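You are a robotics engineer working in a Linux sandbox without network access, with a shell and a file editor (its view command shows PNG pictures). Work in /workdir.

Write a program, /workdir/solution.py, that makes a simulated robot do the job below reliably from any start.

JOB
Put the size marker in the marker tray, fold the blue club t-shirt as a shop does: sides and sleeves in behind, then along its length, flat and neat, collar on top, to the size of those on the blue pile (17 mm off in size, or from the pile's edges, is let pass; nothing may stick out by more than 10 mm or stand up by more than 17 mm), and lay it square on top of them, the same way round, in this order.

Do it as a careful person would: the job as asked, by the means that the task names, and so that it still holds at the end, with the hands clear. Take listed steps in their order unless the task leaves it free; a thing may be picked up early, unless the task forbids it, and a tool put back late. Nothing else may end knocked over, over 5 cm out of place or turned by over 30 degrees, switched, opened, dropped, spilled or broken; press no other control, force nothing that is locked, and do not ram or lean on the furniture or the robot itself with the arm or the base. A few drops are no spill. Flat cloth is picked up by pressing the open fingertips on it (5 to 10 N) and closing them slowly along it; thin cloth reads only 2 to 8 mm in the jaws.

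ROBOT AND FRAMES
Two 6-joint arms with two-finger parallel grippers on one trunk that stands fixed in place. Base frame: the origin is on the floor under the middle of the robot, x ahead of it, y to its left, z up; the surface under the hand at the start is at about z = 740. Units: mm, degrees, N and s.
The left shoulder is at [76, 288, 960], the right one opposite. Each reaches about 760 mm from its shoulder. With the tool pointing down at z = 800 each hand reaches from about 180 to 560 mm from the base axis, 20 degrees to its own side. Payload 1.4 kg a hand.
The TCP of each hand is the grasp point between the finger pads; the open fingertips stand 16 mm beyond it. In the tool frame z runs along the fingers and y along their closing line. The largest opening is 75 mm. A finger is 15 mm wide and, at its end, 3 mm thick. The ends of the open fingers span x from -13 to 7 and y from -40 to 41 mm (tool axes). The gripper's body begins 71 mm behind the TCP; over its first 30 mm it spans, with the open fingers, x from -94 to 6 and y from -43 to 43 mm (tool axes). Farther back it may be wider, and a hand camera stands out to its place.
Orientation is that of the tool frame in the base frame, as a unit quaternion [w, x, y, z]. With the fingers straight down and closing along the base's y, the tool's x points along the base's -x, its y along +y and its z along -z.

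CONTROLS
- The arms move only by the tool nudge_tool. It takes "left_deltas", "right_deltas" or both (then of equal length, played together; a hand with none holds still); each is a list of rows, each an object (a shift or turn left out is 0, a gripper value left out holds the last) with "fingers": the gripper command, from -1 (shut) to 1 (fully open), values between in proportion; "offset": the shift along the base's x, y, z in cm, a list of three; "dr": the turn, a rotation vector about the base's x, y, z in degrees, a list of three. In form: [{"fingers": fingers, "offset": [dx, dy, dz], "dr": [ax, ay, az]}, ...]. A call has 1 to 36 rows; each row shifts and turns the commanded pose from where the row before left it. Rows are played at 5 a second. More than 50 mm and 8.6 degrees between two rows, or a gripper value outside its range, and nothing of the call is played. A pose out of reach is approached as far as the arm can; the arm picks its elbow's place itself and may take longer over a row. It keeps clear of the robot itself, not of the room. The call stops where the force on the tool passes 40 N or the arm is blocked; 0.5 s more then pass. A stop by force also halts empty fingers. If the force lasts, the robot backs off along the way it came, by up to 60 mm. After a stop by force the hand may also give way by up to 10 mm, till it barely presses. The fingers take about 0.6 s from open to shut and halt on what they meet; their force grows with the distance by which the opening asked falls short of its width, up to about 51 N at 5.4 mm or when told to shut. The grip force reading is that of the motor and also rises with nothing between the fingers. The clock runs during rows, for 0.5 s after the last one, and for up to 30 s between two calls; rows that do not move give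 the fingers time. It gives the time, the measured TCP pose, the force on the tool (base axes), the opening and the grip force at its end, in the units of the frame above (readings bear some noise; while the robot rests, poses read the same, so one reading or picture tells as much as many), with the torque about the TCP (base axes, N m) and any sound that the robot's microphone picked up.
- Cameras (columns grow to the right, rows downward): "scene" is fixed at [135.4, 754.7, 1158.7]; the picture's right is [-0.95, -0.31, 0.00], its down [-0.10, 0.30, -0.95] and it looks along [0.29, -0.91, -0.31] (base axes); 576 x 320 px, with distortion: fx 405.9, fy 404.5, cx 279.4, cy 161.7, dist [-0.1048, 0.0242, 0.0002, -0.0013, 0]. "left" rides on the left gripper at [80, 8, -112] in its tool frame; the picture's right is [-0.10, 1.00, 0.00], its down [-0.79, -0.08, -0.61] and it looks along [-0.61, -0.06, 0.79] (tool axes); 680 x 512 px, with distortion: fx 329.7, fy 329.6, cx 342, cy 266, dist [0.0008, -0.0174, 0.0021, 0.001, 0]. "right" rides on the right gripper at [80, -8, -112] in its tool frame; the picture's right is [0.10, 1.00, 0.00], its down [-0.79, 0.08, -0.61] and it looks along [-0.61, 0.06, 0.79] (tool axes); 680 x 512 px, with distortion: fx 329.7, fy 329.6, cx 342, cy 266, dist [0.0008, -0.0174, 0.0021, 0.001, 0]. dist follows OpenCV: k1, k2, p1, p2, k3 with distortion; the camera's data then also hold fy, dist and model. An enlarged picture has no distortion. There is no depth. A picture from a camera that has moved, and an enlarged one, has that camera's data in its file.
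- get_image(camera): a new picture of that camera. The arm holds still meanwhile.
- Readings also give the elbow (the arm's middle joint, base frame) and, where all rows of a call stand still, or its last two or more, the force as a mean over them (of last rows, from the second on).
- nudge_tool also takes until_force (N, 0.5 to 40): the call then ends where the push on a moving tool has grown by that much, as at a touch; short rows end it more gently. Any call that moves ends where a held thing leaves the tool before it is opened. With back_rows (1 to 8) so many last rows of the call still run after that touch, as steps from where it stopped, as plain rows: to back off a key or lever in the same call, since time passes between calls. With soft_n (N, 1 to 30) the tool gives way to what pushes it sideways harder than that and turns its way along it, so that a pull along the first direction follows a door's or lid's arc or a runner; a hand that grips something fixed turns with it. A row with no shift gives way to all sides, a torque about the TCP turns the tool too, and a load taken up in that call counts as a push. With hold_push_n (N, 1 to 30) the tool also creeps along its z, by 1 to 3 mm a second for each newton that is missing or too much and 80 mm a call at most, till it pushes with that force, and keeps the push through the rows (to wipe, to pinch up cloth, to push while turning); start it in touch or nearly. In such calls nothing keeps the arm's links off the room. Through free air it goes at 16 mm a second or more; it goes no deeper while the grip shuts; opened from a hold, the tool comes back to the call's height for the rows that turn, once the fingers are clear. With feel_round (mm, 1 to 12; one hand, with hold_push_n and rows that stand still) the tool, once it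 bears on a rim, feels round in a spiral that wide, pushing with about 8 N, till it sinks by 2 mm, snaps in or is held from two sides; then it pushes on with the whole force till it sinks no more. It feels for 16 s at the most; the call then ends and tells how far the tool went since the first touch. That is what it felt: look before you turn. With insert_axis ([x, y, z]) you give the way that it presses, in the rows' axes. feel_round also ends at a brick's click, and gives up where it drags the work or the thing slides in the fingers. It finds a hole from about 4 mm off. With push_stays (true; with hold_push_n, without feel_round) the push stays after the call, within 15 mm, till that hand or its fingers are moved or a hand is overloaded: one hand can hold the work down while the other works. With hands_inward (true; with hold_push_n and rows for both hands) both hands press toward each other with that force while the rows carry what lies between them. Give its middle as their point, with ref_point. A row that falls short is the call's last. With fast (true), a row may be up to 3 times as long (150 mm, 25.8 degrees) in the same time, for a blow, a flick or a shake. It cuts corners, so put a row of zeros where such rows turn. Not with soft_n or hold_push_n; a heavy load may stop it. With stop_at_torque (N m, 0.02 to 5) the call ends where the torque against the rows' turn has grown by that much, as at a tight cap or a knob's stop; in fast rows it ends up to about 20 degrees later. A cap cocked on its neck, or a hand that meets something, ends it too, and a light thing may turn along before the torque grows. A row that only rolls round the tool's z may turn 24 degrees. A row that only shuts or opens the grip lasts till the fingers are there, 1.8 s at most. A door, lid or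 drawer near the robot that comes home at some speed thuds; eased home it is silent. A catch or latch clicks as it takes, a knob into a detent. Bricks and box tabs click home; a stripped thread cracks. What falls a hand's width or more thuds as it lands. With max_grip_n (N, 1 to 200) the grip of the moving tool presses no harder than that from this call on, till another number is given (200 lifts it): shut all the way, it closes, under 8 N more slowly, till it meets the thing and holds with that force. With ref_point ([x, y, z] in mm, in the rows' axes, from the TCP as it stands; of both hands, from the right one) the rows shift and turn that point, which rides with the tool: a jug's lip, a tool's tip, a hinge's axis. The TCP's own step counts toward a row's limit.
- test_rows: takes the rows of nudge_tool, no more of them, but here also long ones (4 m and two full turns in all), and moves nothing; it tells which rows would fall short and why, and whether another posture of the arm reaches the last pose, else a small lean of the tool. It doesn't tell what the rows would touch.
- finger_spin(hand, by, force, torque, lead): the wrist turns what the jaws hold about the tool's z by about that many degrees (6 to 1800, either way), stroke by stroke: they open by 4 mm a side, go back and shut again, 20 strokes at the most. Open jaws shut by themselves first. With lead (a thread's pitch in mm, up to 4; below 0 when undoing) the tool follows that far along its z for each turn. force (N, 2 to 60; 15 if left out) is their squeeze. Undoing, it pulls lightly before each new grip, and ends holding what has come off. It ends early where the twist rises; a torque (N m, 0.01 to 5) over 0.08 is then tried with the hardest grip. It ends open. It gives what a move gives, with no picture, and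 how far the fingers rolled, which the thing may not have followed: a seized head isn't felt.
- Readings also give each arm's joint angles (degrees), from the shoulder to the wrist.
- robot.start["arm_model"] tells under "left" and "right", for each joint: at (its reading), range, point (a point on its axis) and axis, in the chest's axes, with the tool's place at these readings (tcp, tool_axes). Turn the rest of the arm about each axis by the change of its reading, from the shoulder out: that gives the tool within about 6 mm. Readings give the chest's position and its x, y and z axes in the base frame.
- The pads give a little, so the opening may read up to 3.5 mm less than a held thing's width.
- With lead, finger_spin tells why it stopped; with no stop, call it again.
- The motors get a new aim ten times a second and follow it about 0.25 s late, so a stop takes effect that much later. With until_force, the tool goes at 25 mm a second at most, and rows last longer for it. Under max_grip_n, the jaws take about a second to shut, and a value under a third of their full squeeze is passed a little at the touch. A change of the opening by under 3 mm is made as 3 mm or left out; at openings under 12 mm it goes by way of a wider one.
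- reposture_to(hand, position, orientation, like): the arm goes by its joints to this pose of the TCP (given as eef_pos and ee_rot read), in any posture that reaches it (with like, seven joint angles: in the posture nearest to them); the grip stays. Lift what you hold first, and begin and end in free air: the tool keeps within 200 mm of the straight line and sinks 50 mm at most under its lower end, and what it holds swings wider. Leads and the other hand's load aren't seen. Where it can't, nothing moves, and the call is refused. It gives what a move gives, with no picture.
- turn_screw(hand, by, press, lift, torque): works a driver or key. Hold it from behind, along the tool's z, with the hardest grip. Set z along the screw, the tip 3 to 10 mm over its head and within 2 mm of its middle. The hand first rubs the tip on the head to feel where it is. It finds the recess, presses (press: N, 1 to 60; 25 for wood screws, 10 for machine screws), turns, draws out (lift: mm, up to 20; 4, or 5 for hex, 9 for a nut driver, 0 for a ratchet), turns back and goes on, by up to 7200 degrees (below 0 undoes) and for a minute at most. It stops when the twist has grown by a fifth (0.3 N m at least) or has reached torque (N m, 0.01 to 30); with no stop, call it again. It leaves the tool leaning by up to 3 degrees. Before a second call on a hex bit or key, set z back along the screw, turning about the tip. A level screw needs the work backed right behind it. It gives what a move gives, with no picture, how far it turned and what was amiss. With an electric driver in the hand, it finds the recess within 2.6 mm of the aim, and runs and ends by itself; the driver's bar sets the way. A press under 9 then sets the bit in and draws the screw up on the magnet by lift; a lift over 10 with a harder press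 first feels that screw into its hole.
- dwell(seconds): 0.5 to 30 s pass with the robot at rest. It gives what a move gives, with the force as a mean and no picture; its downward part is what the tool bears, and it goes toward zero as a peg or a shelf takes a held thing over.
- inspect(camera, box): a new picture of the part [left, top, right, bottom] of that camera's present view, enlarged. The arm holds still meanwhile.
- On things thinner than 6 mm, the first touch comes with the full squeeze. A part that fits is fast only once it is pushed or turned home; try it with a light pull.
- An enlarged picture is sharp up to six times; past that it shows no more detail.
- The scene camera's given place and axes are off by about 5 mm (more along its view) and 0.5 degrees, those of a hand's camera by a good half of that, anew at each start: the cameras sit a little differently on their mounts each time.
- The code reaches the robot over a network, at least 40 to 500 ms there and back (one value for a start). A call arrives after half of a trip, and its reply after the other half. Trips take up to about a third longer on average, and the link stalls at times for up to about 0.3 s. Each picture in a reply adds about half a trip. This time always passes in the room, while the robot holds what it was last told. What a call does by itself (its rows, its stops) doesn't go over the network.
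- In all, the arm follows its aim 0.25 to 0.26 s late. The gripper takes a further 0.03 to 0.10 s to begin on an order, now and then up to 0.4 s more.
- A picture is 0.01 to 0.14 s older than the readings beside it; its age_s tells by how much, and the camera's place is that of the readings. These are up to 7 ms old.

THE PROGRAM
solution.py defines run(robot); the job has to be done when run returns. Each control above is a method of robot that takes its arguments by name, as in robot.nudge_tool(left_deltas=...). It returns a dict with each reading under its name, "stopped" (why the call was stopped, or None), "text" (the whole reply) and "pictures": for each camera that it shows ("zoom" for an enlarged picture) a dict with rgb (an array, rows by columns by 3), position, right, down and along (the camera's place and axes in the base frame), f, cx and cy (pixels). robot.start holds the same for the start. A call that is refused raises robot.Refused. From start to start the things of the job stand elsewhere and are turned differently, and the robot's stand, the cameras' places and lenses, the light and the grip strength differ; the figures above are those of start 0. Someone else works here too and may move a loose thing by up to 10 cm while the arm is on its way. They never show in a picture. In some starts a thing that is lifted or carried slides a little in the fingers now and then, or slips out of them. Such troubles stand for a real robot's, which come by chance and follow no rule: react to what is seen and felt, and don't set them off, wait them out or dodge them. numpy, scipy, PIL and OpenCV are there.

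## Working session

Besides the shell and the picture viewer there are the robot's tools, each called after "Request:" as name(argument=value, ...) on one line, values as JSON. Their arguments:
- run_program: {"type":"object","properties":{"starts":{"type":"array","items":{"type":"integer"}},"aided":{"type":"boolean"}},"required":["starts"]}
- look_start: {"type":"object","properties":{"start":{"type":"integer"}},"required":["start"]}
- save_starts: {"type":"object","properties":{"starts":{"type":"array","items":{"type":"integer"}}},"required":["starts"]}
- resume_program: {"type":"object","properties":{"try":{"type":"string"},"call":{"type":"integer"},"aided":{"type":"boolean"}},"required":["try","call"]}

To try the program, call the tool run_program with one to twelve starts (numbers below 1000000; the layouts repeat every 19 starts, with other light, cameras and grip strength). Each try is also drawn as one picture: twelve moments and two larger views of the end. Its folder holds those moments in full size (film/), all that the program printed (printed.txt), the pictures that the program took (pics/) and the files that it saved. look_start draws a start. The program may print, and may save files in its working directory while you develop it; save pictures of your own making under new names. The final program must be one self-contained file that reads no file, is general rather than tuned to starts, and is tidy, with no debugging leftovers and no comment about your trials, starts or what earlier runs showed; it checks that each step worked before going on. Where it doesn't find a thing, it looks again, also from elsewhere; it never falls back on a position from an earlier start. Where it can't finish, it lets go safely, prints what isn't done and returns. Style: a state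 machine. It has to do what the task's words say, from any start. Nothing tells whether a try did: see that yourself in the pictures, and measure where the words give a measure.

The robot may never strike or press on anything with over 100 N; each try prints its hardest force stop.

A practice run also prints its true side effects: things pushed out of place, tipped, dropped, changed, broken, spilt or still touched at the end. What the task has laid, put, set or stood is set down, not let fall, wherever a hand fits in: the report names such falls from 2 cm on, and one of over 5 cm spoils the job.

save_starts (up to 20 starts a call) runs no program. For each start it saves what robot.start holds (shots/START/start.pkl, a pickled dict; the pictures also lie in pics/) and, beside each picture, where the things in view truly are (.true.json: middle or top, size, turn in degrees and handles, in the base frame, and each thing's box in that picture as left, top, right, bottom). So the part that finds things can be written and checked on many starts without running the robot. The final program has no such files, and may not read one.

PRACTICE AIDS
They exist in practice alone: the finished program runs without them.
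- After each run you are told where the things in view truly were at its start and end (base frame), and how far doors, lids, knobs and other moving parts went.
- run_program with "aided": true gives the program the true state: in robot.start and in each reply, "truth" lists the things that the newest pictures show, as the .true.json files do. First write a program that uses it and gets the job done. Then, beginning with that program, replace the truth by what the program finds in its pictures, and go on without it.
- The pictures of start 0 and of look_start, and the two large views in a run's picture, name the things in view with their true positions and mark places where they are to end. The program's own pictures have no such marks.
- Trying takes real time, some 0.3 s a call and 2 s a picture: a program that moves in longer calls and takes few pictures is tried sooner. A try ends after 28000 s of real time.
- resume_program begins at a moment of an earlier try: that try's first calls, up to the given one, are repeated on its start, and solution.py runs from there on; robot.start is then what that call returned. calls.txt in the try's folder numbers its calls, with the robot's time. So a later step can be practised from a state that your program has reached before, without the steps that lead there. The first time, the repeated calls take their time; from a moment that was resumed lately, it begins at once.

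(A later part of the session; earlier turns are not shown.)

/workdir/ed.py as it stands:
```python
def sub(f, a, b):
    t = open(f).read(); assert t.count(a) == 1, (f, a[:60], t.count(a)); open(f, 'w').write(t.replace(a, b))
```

View /workdir/tmp/a.png

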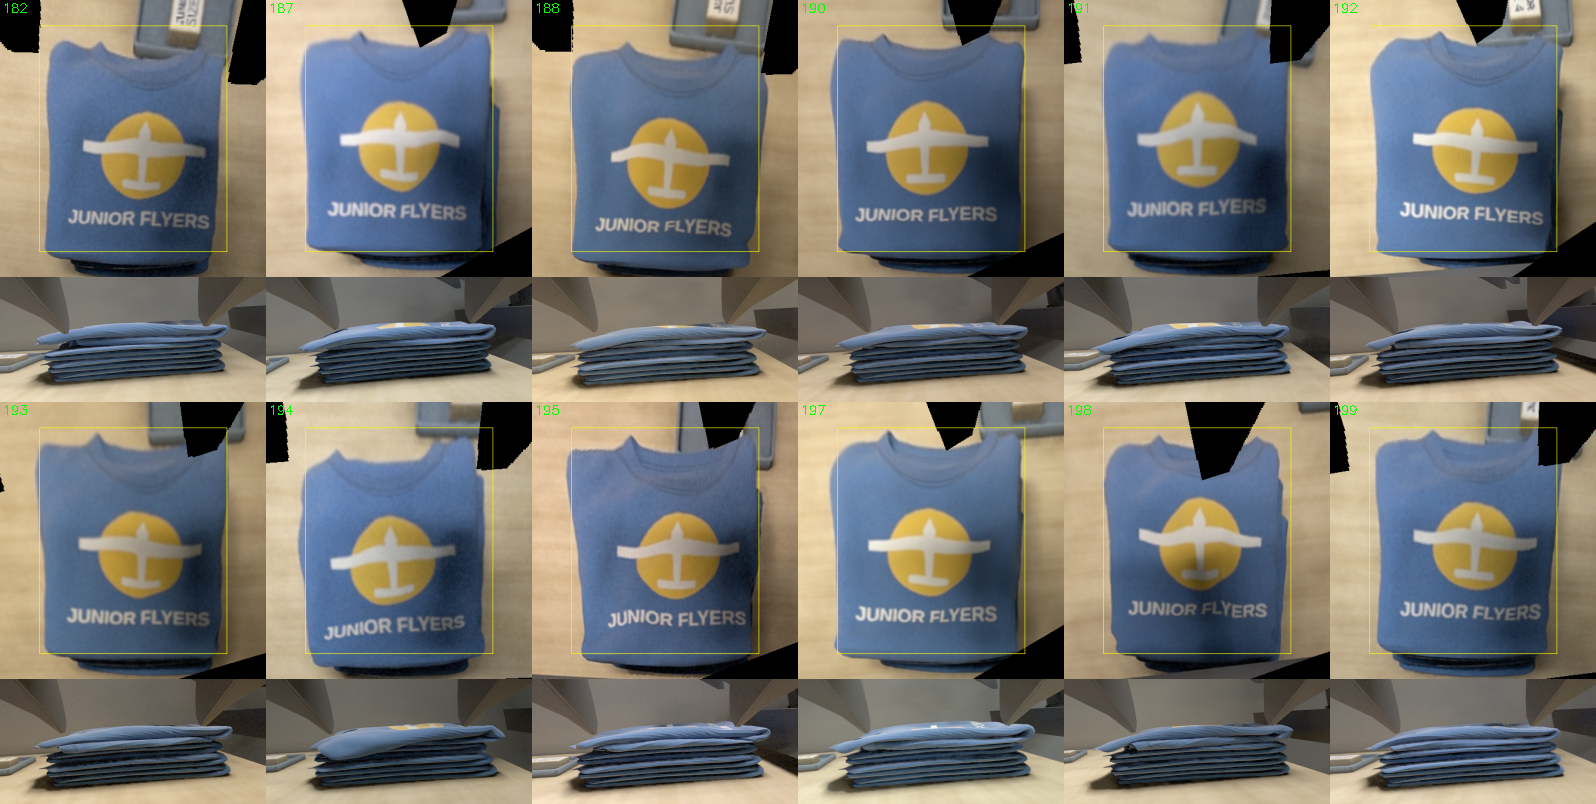

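```bash
cd /workdir && wc -l m*.py && cat m4_job.py
```

```text
   227 m1_base.py
   328 m2_vision.py
   283 m3_rig.py
   480 m4_job.py
  1318 main.py
    45 meas.py
    18 multi.py
  2699 total

# ---------------------------------------------------------------- the job

# Looks at the flat shirt for the left hand, mirrored for the right one:
# mm short of its middle, mm aside, height, degrees of spin, least lean and sideways tilt.
SURVEY = [(100, 60, 1000, 0, 6, 25), (0, 75, 880, 80, 0, 0), (150, -60, 875, 20, 16, 25), (100, 0, 875, -60, 0, 25),
          (150, 75, 875, -60, 16, -25), (0, 0, 930, 0, 0, -25)]

# Folding the sides: the first fold's distance from the middle, that between both folds, the degrees by which they
# close in toward the collar, where the sleeves spread them again, and where along a fold the hands pinch.
FIRST_FOLD, BETWEEN_FOLDS, TAPER = 91.0, 164.0, 1.4
SIDE_PINCHES = {"left": 186.0, "right": -214.0}

# Folding along the length: where along the strip the hands pinch, how far in from its edges, and how far from its
# middle line they usually are and have to be at least.
HALFWAY, INSETS = -21.0, {"left": 21.0, "right": 26.0}
USUAL_ACROSS, LEAST_ACROSS = 60.0, 58.0
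# Degrees by which the hands lean outward as they pinch, roll farther outward to keep the side folds shut while the
# strip hangs, and pitch toward the robot to lay the fold level.
LEANS, ROLL, PITCH = {"left": 43.0, "right": 5.0}, 32.0, 25.0
HOLD_GIVE = (4, 30, 6)  # degrees that the hands may roll, pitch and yaw out of each other's and the wall's way
# The way that draws the hanging hem over the pile's far edge and lays the strip down toward its near edge:
# mm along the pile, height, and the shares of roll and pitch.
LAYING = [(140, 1025, 1, 0), (140, 975, 1, 0), (76, 970, 1, 0), (12, 937, 0.7, 0.2), (-49, 880, 0.2, 0.7),
          (-80, 840, 0, 1), (-91, 822, 0, 1)]
WIPE = 36.0  # how far the opened fingers go on from there, to lay the pinched ridge down

# Grip readings: nothing held, both layers of the shirt, and the shirt with a folded side.
EMPTY, TWO_LAYERS, FOUR_LAYERS = 1.3, 2.5, 4.7

Marker = namedtuple("Marker", "x y yaw base_z")


def distance(first, second):
    return np.hypot(first[0] - second[0], first[1] - second[1])


class Job:
    """The state machine: each state does a step, checks it and returns the next state."""

    def __init__(self, robot):
        self.robot, self.rig = robot, Rig(robot)
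        self.views = []  # pictures that show the table
        self.shirt = self.pile = self.pile_home = self.tray = None
        self.to_do = ["put the size marker in its tray", "fold the shirt", "lay it on the pile"]
        self.overhang = 0.0  # how far cloth reaches over the edges of the finished pile
        self.bulge = None    # where the laid shirt's sides reach out farthest, along and across the pile
        self.visits = Counter()

    def run(self):
        after_trouble = {self.fold_side: self.check_sides, self.turn_strip: self.check_sides,
                         self.wipe_fold: self.withdraw, self.pat_side: self.check_laid,
                         self.return_pile: self.check_pile}
        state = self.survey
        while state is not None:
            self.visits[state] += 1
            if self.visits[state] > 5:
                print("Giving up at the step", state.__name__)
                self.rig.let_go()
                tidy = self.pile_home is not None and not self.visits[self.check_pile]
                state = self.check_pile if tidy else None
                continue
            try:
                state = state()
            except (Trouble, self.robot.Refused) as trouble:
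                print(f"{state.__name__}: {trouble}")
                self.rig.let_go()
                state = after_trouble.get(state, state)
        if self.overhang > 17:
            self.to_do.append(f"square the pile, which is {self.overhang:.0f} mm off")
        if self.pile_home is not None and distance(self.pile, self.pile_home) > 45:
            self.to_do.append("push the pile back to its place")
        print("Not done: " + "; ".join(self.to_do) if self.to_do else "Done.")

    # Finding things

    def survey(self):
        """Looks at the flat shirt from many sides, which calibrates the arms and shows the table."""
        rig = self.rig
        if self.visits[self.survey] > 1:
            rig.travel(self.overview((450, 150 * (self.visits[self.survey] - 3))))
        views = [rig.look(hand) for hand in HANDS]
        frame, score = match_shirt(views + [View(self.robot.get_image(camera="scene")["pictures"]["scene"])])
        if score < 0.4:
            raise Trouble("the shirt isn't in sight")
        rig.table = rig.table._replace(left=frame.y + 300)
        rough, sightings = [(view, fix) for view in views if (fix := sight(view, frame))], []
        self.views = []
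        for hand, other in (HANDS, HANDS[::-1]):
            rig.park(other)
            for look in SURVEY:
                if rough + sightings:
                    frame, _ = rig.calibrate(rough + sightings, frame)
                self.views += rig.look_from({hand: self.survey_pose(hand, frame.at(0, 0), *look)})
                if fix := sight(self.views[-1], frame):
                    sightings.append((self.views[-1], fix))
        if min(sum(view.hand == hand for view, _ in sightings) for hand in HANDS) < 3:
            raise Trouble("too few pictures show the shirt lying flat")
        frame, misfits = rig.calibrate(sightings, frame)
        if np.median(misfits) > 4:
            raise Trouble("the pictures of the shirt don't agree")
        for view in self.views:
            view.centre, view.axes = rig.camera(view, rig.arms[view.hand].errors)
        self.shirt, rig.table = Shirt(frame, []), find_table(self.views, frame)
        return self.find_pile_and_tray

    def survey_pose(self, hand, middle, short, aside, height, spin, lean, tilt):
        arm, side = self.rig.arms[hand], SIDE[hand]
        way = bearing(middle - arm.base)
        radius = np.clip(distance(middle, arm.base) - short, 330, 440)
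        tip = arm.base * [1, 1, 0] + radius * toward(way) + side * aside * toward(way + 90) + height * UP
        return Pose(tip, turn(side * tilt * toward(way)) @ arm.reaching(tip, way + side * spin, lean, spare=14).axes)

    def look_down(self, spot, z, height):
        return self.rig.look_from({"right": self.rig.viewpoint("right", np.array([spot[0], spot[1], z]), height)})[0]

    def seek(self, name, finder, spots, z, height):
        """Looks at one spot after the other, and again at what is found till it lies still in mid-picture."""
        for spot in spots:
            for _ in range(3):
                view = self.look_down(spot, z, height)
                place = finder(view, spot)
                if place is None:
                    break
                if distance(place, spot) < 40:
                    return place, view
                spot = place
        raise Trouble(f"the {name} isn't in sight")

    def spots_round(self, place):
        """A place, and then others all over the table's right half."""
        table = self.rig.table
        return [place] + [(table.near + ahead, table.right + aside) for aside in (190, 380) for ahead in (170, 380)]

    def measure_pile(self, guess):
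        self.pile, view = self.seek("pile", find_pile, self.spots_round(guess), PILE_Z, 1020)
        return view

    def find_pile_and_tray(self):
        rig = self.rig
        rig.park("left")
        self.views.append(self.measure_pile((rig.table.near + 170, rig.table.right + 190)))
        rig.table = find_table(self.views, self.shirt.frame)
        self.tray, _ = self.seek("tray", find_tray, self.spots_round(self.pile.at(220, 0)), TRAY_FLOOR_Z, 930)
        return self.move_marker

    def overview(self, middle):
        """The stop from which each hand sees its half of the shirt."""
        targets = {hand: np.array([middle[0], middle[1] + 70 * side, CLOTH_Z]) for hand, side in SIDE.items()}
        return {hand: self.rig.viewpoint(hand, targets[hand], 1020, 19, -22 * side) for hand, side in SIDE.items()}

    def measure_shirt(self, guess):
        """Fits the shirt and its folds to what both hands see from above."""
        edges = [shirt_edges(view, guess) for view in self.rig.look_from(self.overview(guess.frame))]
        joint, _ = fit_edges(tuple(np.vstack(parts) for parts in zip(*edges)), FLAT, guess, fold_doubt=(3, 10))
        fits, misses = zip(*(fit_edges(each, FLAT, joint) for each in edges))
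        misses = np.concatenate(misses)
        if (misses < 4).sum() < 0.4 * (misses < 25).sum() + 100:
            raise Trouble("the shirt doesn't lie as it should")
        self.shirt = Shirt(Frame(*np.mean([fit.frame for fit in fits], 0)), np.mean([fit.folds for fit in fits], 0))

    # The marker

    def find_marker(self, view, around):
        """The marker with the height of what it lies on: the pile, the tray or the table."""
        for base_z in (PILE_Z, TRAY_FLOOR_Z):
            place = find_marker(view, around, base_z)
            if place is not None and (np.abs(self.pile.local(place.at(0, 0))) < (125, 105)).all() == (base_z == PILE_Z):
                return Marker(*place, base_z)
        return None

    def move_marker(self):
        rig = self.rig
        marker, _ = self.seek("size marker", self.find_marker, self.spots_round(self.pile.at(-30, 0)), PILE_Z, 950)
        view = rig.look_from(rig.eased(raised(self.marker_grasp(marker), 55)), 64)[0]
        seen = find_marker(view, marker, marker.base_z, reach=14)
        if seen is None or abs(wrapped(2 * (seen.yaw - marker.yaw))) > 36:
            raise Trouble("the size marker is no longer where it was")
        grasp = self.marker_grasp(marker._replace(x=seen.x, y=seen.y))
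        rig.lower(grasp, 0)
        rig.set_fingers(["right"], 0, max_grip_n=25)
        if abs(rig.opening("right") - MARKER_WIDTH) > 5:
            raise Trouble("the size marker isn't between the fingers")
        lean = np.degrees(np.arcsin(-grasp["right"].axes[2, 0]))
        rig.carry(self.low_way(grasp, self.tray_pose(lean)), 25, MARKER_WIDTH - 10)
        seen = find_tray(rig.look("right"), self.tray)
        if seen and distance(seen, self.tray) > 15:
            self.tray = seen
        rig.carry([rig.eased(raised(self.tray_pose(lean), 22))], 20, MARKER_WIDTH - 10)
        rig.set_down(rig.eased(self.tray_pose(lean)))
        rig.release(["right"], 56)
        rig.move([rig.eased(raised(self.tray_pose(lean), 80))], step=20)
        return self.check_marker

    def marker_grasp(self, marker):
        tip = np.array([marker.x, marker.y, marker.base_z + 7])
        grasps = [{"right": Pose(tip, tool_axes(facing, 26, facing))} for facing in (marker.yaw - 90, marker.yaw + 90)]
        return self.rig.eased(min(grasps, key=lambda grasp: self.rig.faults(grasp).sum()))

    def low_way(self, first, last):
        """Stops so low that the marker can't fall far, yet clears pile and tray if it slides to the fingertips."""
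        stops = [first]
        for share in np.linspace(0, 1, 13):
            tip = blend(first["right"], last["right"], share).tip
            beyond = (np.abs(self.pile.local(tip)) - (112, 98)).max()
            tip[2] = PILE_Z + np.interp(beyond, (0, 38, 62), (33, 29, -10))
            axes = blend(first["right"], last["right"], min(1, 1.6 * share)).axes
            stops.append(self.rig.eased({"right": Pose(tip, axes)}))
        return stops[1:]

    def tray_pose(self, lean):
        facing = (self.tray.yaw + 90) % 180 - 90
        tip = self.tray.at(0, 0, TRAY_FLOOR_Z + 8) + 3 * toward(facing)
        return {"right": Pose(tip, tool_axes(facing, lean, facing))}

    def check_marker(self):
        self.tray, view = self.seek("tray", find_tray, self.spots_round(self.tray), TRAY_FLOOR_Z, 930)
        marker = find_marker(view, self.tray, TRAY_FLOOR_Z)
        if marker is None or (np.abs(self.tray.local(marker.at(0, 0))) > (10, 32)).any():
            return self.move_marker
        self.to_do.pop(0)
        return self.turn_shirt

    # Sliding and pinching cloth

    def slide(self, frames, spots, z, stretch):
        """Presses both hands on the shirt at their spots (along, across, facing) and slides it through the frames."""
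        rig = self.rig
        apart = np.subtract(spots["left"], spots["right"])[:2]
        apart = apart / np.linalg.norm(apart) * stretch / 2

        def pose(hand, frame, share):
            tip, facing = frame.at(*(spots[hand][:2] + SIDE[hand] * share * apart), z), frame.yaw + spots[hand][2]
            backward = abs(wrapped(facing - bearing(tip - rig.arms[hand].base))) > 90
            return rig.arms[hand].reaching(tip, facing, heading=facing + 180 * backward, spare=10)

        way = [frames[0]] + [Frame(*frame) for ends in zip(frames, frames[1:]) for frame in np.linspace(*ends, 5)[1:]]
        stops = [rig.eased({hand: pose(hand, frame, index / (len(way) - 1)) for hand in HANDS})
                 for index, frame in enumerate(way)]
        rig.travel(rig.eased(raised(stops[0], 70)), 40)
        rig.lower(stops[0], 1)
        rig.drag(stops[1:], 4, 12)

    def corrected(self, stop, views):
        """The stop with each hand shifted by how the cloth near it lies in its own picture."""
        result = {}
        for view in views:
            pose = stop[view.hand]
            points, normals = shirt_edges(view, self.shirt)
            near = np.linalg.norm(points - pose.tip[:2], axis=1) < 130
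            shift = np.zeros(3)
            if near.sum() > 50:
                seen, _ = fit_edges((points[near], normals[near]), FLAT, self.shirt, (10, 10, 0.3), (0.01, 0.01))
                shift[:2] = seen.frame.world(self.shirt.frame.local(pose.tip)) - pose.tip[:2]
            result[view.hand] = Pose(pose.tip + shift * (np.linalg.norm(shift) < 20), pose.axes)
        return result

    def pinch_up(self, stop, opening, push, enough, short=3, outward=0):
        """Pinches the cloth with both hands, and harder with a hand that has got too few layers."""
        rig, hands = self.rig, HANDS
        for extra in (0, 2, 4):
            rig.lower({hand: stop[hand] for hand in hands}, short)
            rig.pinch(hands, opening, push + extra)
            hands = [hand for hand in HANDS if rig.opening(hand) < enough]
            if not hands or extra == 4:
                break
            rig.press({hand: [fingers(opening)] * 2 for hand in hands}, push)
            rig.move([raised({hand: stop[hand] for hand in hands}, 60)], step=20)
            stop = {hand: Pose(pose.tip + SIDE[hand] * outward, pose.axes) for hand, pose in stop.items()}
        if min(rig.opening(hand) for hand in HANDS) < EMPTY:
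            raise Trouble("the fingers got no cloth")
        return rig.pose("left").tip, rig.pose("right").tip

    # Folding the sides

    def turn_shirt(self):
        """Slides the shirt round till it lies across the table, where both hands can fold its sides."""
        table = self.rig.table
        clear_y = max(self.pile.y + 390, self.tray.y + 355, 40)
        goal = Frame(max(450, table.near + 275), min(clear_y, table.left - 310), 90)
        self.rig.park("right")
        self.measure_shirt(self.shirt)
        if abs(wrapped(self.shirt.frame.yaw - 87)) < 10 and distance(self.shirt.frame, goal) < 50:
            return self.fold_side
        self.slide([self.shirt.frame, goal], {"left": (150, 100, -40), "right": (-170, -110, -20)}, CLOTH_Z, 8)
        self.shirt = Shirt(goal._replace(yaw=85), [])
        return self.turn_shirt

    def along_fold(self, line, span, z):
        """Both hands on a line, closing across it and leant as far as it takes to reach."""
        def pose(hand):
            tip, facing = line.at(SIDE[hand] * span / 2, 0, z), line.yaw - 90 - 90 * SIDE[hand]
            poses = [Pose(tip, tool_axes(facing, lean, line.yaw - 90)) for lean in range(0, 60, 3)]
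            return next((pose for pose in poses if self.rig.arms[hand].solve(pose)[1].min() > 6), poses[-1])

        return {hand: pose(hand) for hand in HANDS}

    def fold_side(self):
        """Lifts the shirt by a fold line till side and sleeve hang, and lays it down again over them."""
        rig, (frame, folds) = self.rig, self.shirt
        if len(folds) == 0:
            side, width, height = 1, FIRST_FOLD, 185
            short = frame.at(0, width)[0] - max(295, rig.table.near + 70)
        else:
            side, width, height, short = -1, np.clip(BETWEEN_FOLDS - folds[0][1], 72, 78), 168, 0
        line = frame.moved(np.mean(list(SIDE_PINCHES.values())), side * width, -side * TAPER)
        stop = self.along_fold(line, SIDE_PINCHES["left"] - SIDE_PINCHES["right"], CLOTH_Z)
        rig.travel(rig.eased(raised(stop, 70)), 36)
        left, right = self.pinch_up(self.corrected(stop, [rig.look(hand) for hand in HANDS]), 36, 7, TWO_LAYERS)
        line, span = Frame(*(left + right)[:2] / 2, bearing(left - right)), np.linalg.norm(left - right)

        def at(inward, up, pull):
            return self.along_fold(line.moved(0, -side * inward), span + pull, CLOTH_Z + up)

        rig.carry([at(10, 25, 8), at(70, 85, 8), at(height - 5, height, 8)], 22, EMPTY)
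        rig.carry([at(height - 35, height - 20, 8), at(70 - 0.5 * short, 85, 8), at(20 - 0.8 * short, 30, 4),
                   at(8 - short, 10, 0)], 18, EMPTY)
        rig.release(HANDS, 22)
        self.shirt = Shirt(frame.moved(0, side * (short + 10)), list(folds) + [(side * (90 - TAPER), width)])
        rig.move([at(-3 - short, 30, 0), at(-8 - short, 80, 0)], step=15)
        return self.check_sides

    def check_sides(self):
        self.measure_shirt(self.shirt)
        return self.fold_side if len(self.shirt.folds) < 2 else self.turn_strip

    def turn_strip(self):
        """Slides the strip round till it points the same way as the pile."""
        frame, table = self.shirt.frame, self.rig.table
        goal = Frame(max(470, table.near + 255), min(20, table.left - 330), 2)
        self.slide([frame, Frame((frame.x + goal.x) / 2 + 20, frame.y - 10, frame.yaw / 3), goal],
                   {"left": (130, 35, -40), "right": (-110, -35, -20)}, 746, 5)
        self.shirt = Shirt(goal._replace(yaw=6), self.shirt.folds)
        return self.make_room

    # Folding along the length, onto the pile

    def holding(self, frame, across, z, share=0.0, pitch=0.0):
        """Both hands on the strip's fold, which runs across a frame."""
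        return {hand: Pose(frame.at(0, side * across, z), turn(pitch * PITCH * toward(frame.yaw - 90))
                           @ tool_axes(frame.yaw - 90 * side, LEANS[hand] + share * ROLL, frame.yaw - 90 * side))
                for hand, side in SIDE.items()}

    def holding_through(self, places, across):
        """Close stops through places (frame, height, shares of roll and pitch), at which the hands hold the fold."""
        places = np.array([(*frame, *rest) for frame, *rest in places])
        stop, stops = self.rig.poses(), []
        for first, second in zip(places, places[1:]):
            for place in np.linspace(first, second, int(np.linalg.norm(second - first) / 40) + 2)[1:]:
                wanted = self.holding(Frame(*place[:3]), across, *place[3:])
                stop = self.rig.eased(wanted, HOLD_GIVE, place[2], after=stop)
                stops.append(stop)
        return stops

    def crowding(self, pile):
        """How far the hands have to turn from how they should hold the shirt over a pile; up to 1 does no harm."""
        worst = 0
        for (along, *rest), most in ((LAYING[0], (6, 28, 12)), (LAYING[2], (6, 28, 12)), (LAYING[-1], (4, 90, 20))):
            wanted = self.holding(pile.moved(along), USUAL_ACROSS + 3, *rest)
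            eased = self.rig.eased(wanted, HOLD_GIVE, pile.yaw)
            turns = np.array([turn_between(wanted[hand].axes, eased[hand].axes) for hand in HANDS])
            worst = max(worst, (np.abs(turns @ turn(pile.yaw * UP)) / most).max(), self.rig.faults(eased).max() / 1.5)
        return worst

    def make_room(self):
        """Draws the pile aside where the wall or the left arm's reach leave the hands no room."""
        rig = self.rig
        rig.park("left")
        self.measure_pile(self.pile)
        self.pile_home = self.pile_home or self.pile
        pile = self.pile
        x = pile.x + max(0, STAND[0] + 44 - min(pile.at(LAYING[-1][0], side * USUAL_ACROSS)[0] for side in (1, -1)))
        y = min(pile.y + np.arange(0, 260, 10), key=lambda y: max(1, self.crowding(Frame(x, y, pile.yaw))) + y / 400)
        shift = np.array([x - pile.x, y - pile.y, 0])
        if np.linalg.norm(shift) < (11 if self.visits[self.make_room] < 3 else 23):
            return self.lay_on_pile
        # In short stretches, so that the top shirt can't come off even if it slides on the others.
        stops = [{"right": rig.arms["right"].reaching(pile.at(0, 0, PILE_Z + 3) + share * shift, 0, heading=0)}
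                 for share in np.linspace(0, 1, int(np.linalg.norm(shift) / 75) + 2)]
        for first, last in zip(stops, stops[1:]):
            rig.travel(raised(first, 70), 60)
            rig.lower(first, 1)
            rig.drag([last], 13, 5, within=7)
        self.pile = Frame(x, y, pile.yaw)
        return self.make_room

    def lay_on_pile(self):
        """Lifts the strip by its middle till it hangs doubled, and lays it on the pile with the collar on top."""
        rig, pile = self.rig, self.pile
        self.measure_shirt(self.shirt)
        line, half_width = between_folds(self.shirt, HALFWAY)
        if abs(line.yaw) > 25:
            return self.turn_strip
        stop = self.holding(line.moved(0, (INSETS["right"] - INSETS["left"]) / 2),
                            max(half_width - sum(INSETS.values()) / 2, LEAST_ACROSS), 750)
        rig.travel(rig.eased(raised(stop, 70)), 64)
        left, right = self.pinch_up(stop, 64, 9, FOUR_LAYERS, -7, 3 * toward(line.yaw + 90))
        aside = line.local((left + right) / 2)[1] + 8
        line, pile = Frame(*(left + right)[:2] / 2, line.yaw), pile.moved(0, aside)
        across = np.linalg.norm(left - right) / 2 + 6
        lifting = [(line, 745, 0, 0), (line, 772, 0, 0), (line.moved(10), 880, 0.8, 0),
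                   (line.moved(10), *LAYING[0][1:])]
        laying = [(pile.moved(along), *rest) for along, *rest in LAYING]
        for places, step in ((lifting, 26), ([lifting[-1], laying[0]], 26), (laying[:-2], 18), (laying[-3:], 14)):
            rig.carry(self.holding_through(places, across), step, EMPTY)
        rig.release(HANDS, 26)
        return self.wipe_fold

    def shifted(self, along, up):
        """The stop with both hands so far along the pile and up from where they are, and a little farther apart."""
        return self.rig.eased({hand: Pose(Frame(*tip[:2], self.pile.yaw).at(along, 2 * SIDE[hand], tip[2] + up), axes)
                               for hand, (tip, axes) in self.rig.poses().items()}, (4, 10, 6), self.pile.yaw)

    def wipe_fold(self):
        """Lays the pinched ridge down with the far fingers, as far as the stand leaves them room."""
        room = min(pose.tip[0] for pose in self.rig.poses().values()) - STAND[0] - 18
        wipe = np.clip(room, 10, WIPE)
        self.rig.move([self.shifted(-wipe / 2, 0), self.shifted(-wipe, 2)], step=16)
        return self.withdraw

    def withdraw(self):
        """Lifts the opened fingers off the fold."""
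        if min(pose.tip[2] for pose in self.rig.poses().values()) > FREE_Z - 5:
            return self.check_laid
        self.rig.move([self.shifted(2, 30), self.shifted(16, 60), self.shifted(30, 90)], step=18)
        return self.withdraw

    # Squaring the pile

    def check_laid(self):
        """Looks whether the shirt lies on the pile with its print up and within the pile's edges."""
        self.rig.park("left")
        view = self.look_down(self.pile.at(-45, 0), LAID_Z, 1060)
        if find_laid(view, self.pile, self.pile.yaw) is None:
            print("The shirt doesn't lie neatly on the pile.")
            return self.return_pile
        self.to_do, self.overhang, self.bulge = [], overhang(view, self.pile), bulge(view, self.pile)
        if abs(self.bulge[1]) > PILE_HALF[1] + 11 and self.visits[self.pat_side] < 2:
            return self.pat_side
        return self.return_pile

    def push(self, first, last, z):
        """Pushes from one place to another with the flat of the open fingers; the places point away from the pile."""
        def at(place, height):
            return {"right": Pose(place.at(0, 0, height), tool_axes(place.yaw))}

        rig = self.rig
        rig.travel(rig.eased(at(first, FREE_Z)))
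        rig.move([rig.eased(at(first, z + 25))])
        rig.move([rig.eased(at(first, z))], step=12)
        rig.move([at(last, z)], step=6)
        rig.move([rig.eased(at(last.moved(30), height)) for height in (z + 5, FREE_Z)], step=20)

    def pat_side(self):
        """Pushes a bulge of the laid shirt in, a little past the pile's edge because it springs back."""
        along, across = self.bulge
        edge = self.pile.moved(np.clip(along, -40, 50), np.sign(across) * PILE_HALF[1], np.sign(across) * 90)
        self.push(edge.moved(abs(across) - PILE_HALF[1] + 22), edge, PILE_Z - 1)
        return self.check_laid

    def return_pile(self):
        """Pushes the pile back to where it was."""
        pile, home = self.pile, self.pile_home._replace(x=self.pile.x)
        if pile.y - home.y < 18:
            self.rig.park("right")
            return None
        self.push(pile.moved(0, PILE_HALF[1] + 35, 93), home.moved(0, PILE_HALF[1] - 4, 93), TABLE_Z + 10)
        self.pile = home
        return self.check_pile

    def check_pile(self):
        """Looks where the pile has got to; the push also squares shirts that had slid on one another."""
        finder = partial(find_laid, yaw=self.pile.yaw)
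        self.pile, view = self.seek("pile", finder, self.spots_round(self.pile), LAID_Z, 1050)
        self.overhang = min(self.overhang, overhang(view, self.pile))
        return self.return_pile


def run(robot):
    Job(robot).run()
```

```bash
cd /workdir && cat build.sh && cat meas.py
```

```text
#!/bin/bash
# ./build.sh [overlay files] -> solution.py
cd /workdir; rm -f tmp/claim_*; cat m1_base.py m2_vision.py m3_rig.py m4_job.py > main.py; cat main.py "$@" > solution.py
# meas.py RUN [starts]: replays the calibration from a clean run's own pictures, measures the laid shirt on the pile -> tmp/a.png
import sys, glob, json, pickle, os
exec(open('/workdir/main.py').read())
from PIL import Image
S0 = pickle.load(open('/workdir/shots/3/start.pkl', 'rb'))
def pic(f):
    d = json.load(open(f[:-4]+'.json')); d['rgb'] = np.array(Image.open(f).convert('RGB')); return d
def cam(p): return np.array(p['position'], float), Rotation.from_matrix(np.c_[p['right'], p['down'], p['along']]).as_matrix()
class Bot:
    start = S0
    def get_image(s, camera): return {'pictures': {camera: s.p}}
def view_of(rig, f):
    h = f.split('_')[-1][:-4]; p = rig.robot.p = pic(f); w, x, y, z = S0[h+'_ee_rot']; A0 = Rotation.from_quat([x, y, z, w]).as_matrix(); c0, C0 = cam(S0['pictures'][h]); c, C = cam(p)
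    A = C @ C0.T @ A0; q = Rotation.from_matrix(A).as_quat()
    rig.state = dict(S0); rig.state.update({h+'_ee_rot': [q[3], *q[:3]], h+'_eef_pos': c - A @ A0.T @ (c0 - S0[h+'_eef_pos']), h+'_gripper_width': 75})
    return rig.look(h)
def picture(v, F, R, z, s=.6):
    P = F.world(np.stack(np.meshgrid(np.arange(R, -R, -s), np.arange(R, -R, -s), indexing='ij'), -1)); px = v.project(np.dstack([P, np.full(P.shape[:2], z)])).astype(np.float32)
    return np.ascontiguousarray((255*(cv2.remap(v.rgb, px[..., 0], px[..., 1], cv2.INTER_LINEAR)/255)**.7).astype(np.uint8)[..., ::-1])
def one(d):
    fs = sorted(f for f in glob.glob(d+'/pics/*.png') if f.endswith(('left.png', 'right.png')) and '/000_' not in f); rig = Rig(Bot())
    V = [view_of(rig, f) for f in fs[:14]]; frame, _ = match_shirt(V[:2]+[View(pic(d+'/pics/000_scene.png'))]); S = []
    for v, f in zip(V, fs):
        v = view_of(rig, f)
        if fix := sight(v, frame): S.append((v, fix)); frame, _ = rig.calibrate(S, frame)
    frame, _ = rig.calibrate(S[2:], frame)
    last = max(i for i, f in enumerate(fs) if f.endswith('left.png') and pic(f)['position'][2] > 1000)      # the look at the strip before it is lifted
    before, after = view_of(rig, fs[last-1]), view_of(rig, fs[last+2])
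    F = next(p for d in (0, 100, 200) if (p := find_pile(before, before.centre + [d, 0, 0])))
    P, N = after.edges(818, 830); L = F.local(P); N = N @ turn(F.yaw*UP)[:2, :2]
    def side(s, g):
        m = (abs(L[:, 0]-s) < 12) & (g*L[:, 1] > 55) & (g*L[:, 1] < 140) & (g*N[:, 1] > .5); return np.median(L[m, 1]) if m.sum() > 2 else np.nan
    l, r = (np.array([side(s, g) for s in (-90, -45, 0, 45, 75)]) for g in (1, -1))
    L2 = F.local(after.edges(808, 830)[0]); far = L2[(abs(L2[:, 1]) < 110) & (L2[:, 0] < 140), 0].max()
    f = lambda a: ' '.join('  .' if np.isnan(x) else f'{x:3.0f}' for x in a); n = d.split('start')[1]
    im = picture(after, F, 150, 820); c, a, b = int(150/.6), int(114.5/.6), int(94.5/.6); cv2.rectangle(im, (c-b, c-a), (c+b, c+a), (0, 255, 255), 1)
    im = cv2.resize(im, (266, 266), interpolation=cv2.INTER_AREA); cv2.putText(im, n, (2, 14), 0, .5, (0, 255, 0), 1)
    cv2.imwrite(f'/workdir/tmp/m_{n}.png', im)
    return f"{n:>4} L {f(l)} R {f(-r)} W {f(l-r)} far {far:.0f} | " + open(d+'/printed.txt').read().strip().replace('\n', ' / ')[:150], im
if __name__ == '__main__':
    ds = sorted((d for d in glob.glob(f'/workdir/runs/{sys.argv[1]}_start*') if len(sys.argv) < 3 or d.split('start')[1] in sys.argv[2].split(',')), key=lambda d: int(d.split('start')[1])); T = []
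    for d in ds:
        try: t, im = one(d); T.append(im); print(t, flush=True)
        except Exception as e: print(d, 'NOT MEASURED', repr(e)[:100], open(d+'/printed.txt').read()[:300])
    T += [T[0]*0]*(-len(T) % 6); cv2.imwrite('/workdir/tmp/a.png', np.vstack([np.hstack(T[i:i+6]) for i in range(0, len(T), 6)]))
```

```bash
cd /workdir && python3 - <<'E'
from ed import sub
sub('m4_job.py', '''        """Pushes the pile back to where it was."""
        pile, home = self.pile, self.pile_home._replace(x=self.pile.x)
        if pile.y - home.y < 18:
''', '''        """Pushes the pile back to where it was, at least once if it was drawn aside."""
        pile, home = self.pile, self.pile_home._replace(x=self.pile.x)
        if pile.y - home.y < (18 if self.visits[self.check_pile] else 7):
''')
E
./build.sh && awk 'length>120' solution.py | wc -l && (time python3 dry.py 1,13,16,8 2>&1 | tail -20)
```

```text
0
Done.
== 1 calls 107 rows 1076 cpu 11 room 2 ({'lay_on_pile': 23, 'withdraw': 2}, array([ 0., 40.]))
Done.
== 13 calls 95 rows 979 cpu 6 room 1 ({'lay_on_pile': 25, 'wipe_fold': 37, 'withdraw': 16}, array([0., 0.])) check_laid[ 15.  -3.  45.  77.  23. 105.]
Done.
== 16 calls 106 rows 1060 cpu 9 room 2 ({'wipe_fold': 37, 'withdraw': 2}, array([ 0., 20.]))
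Done.
== 8 calls 116 rows 1158 cpu 15 room 2 ({'lay_on_pile': 25, 'wipe_fold': 23, 'withdraw': 0}, array([  0., 210.])) return_pile[ 19.  -1. 235.  74. 127.  77.]
real	0m41.031s
user	0m40.799s
sys	0m0.236s
```

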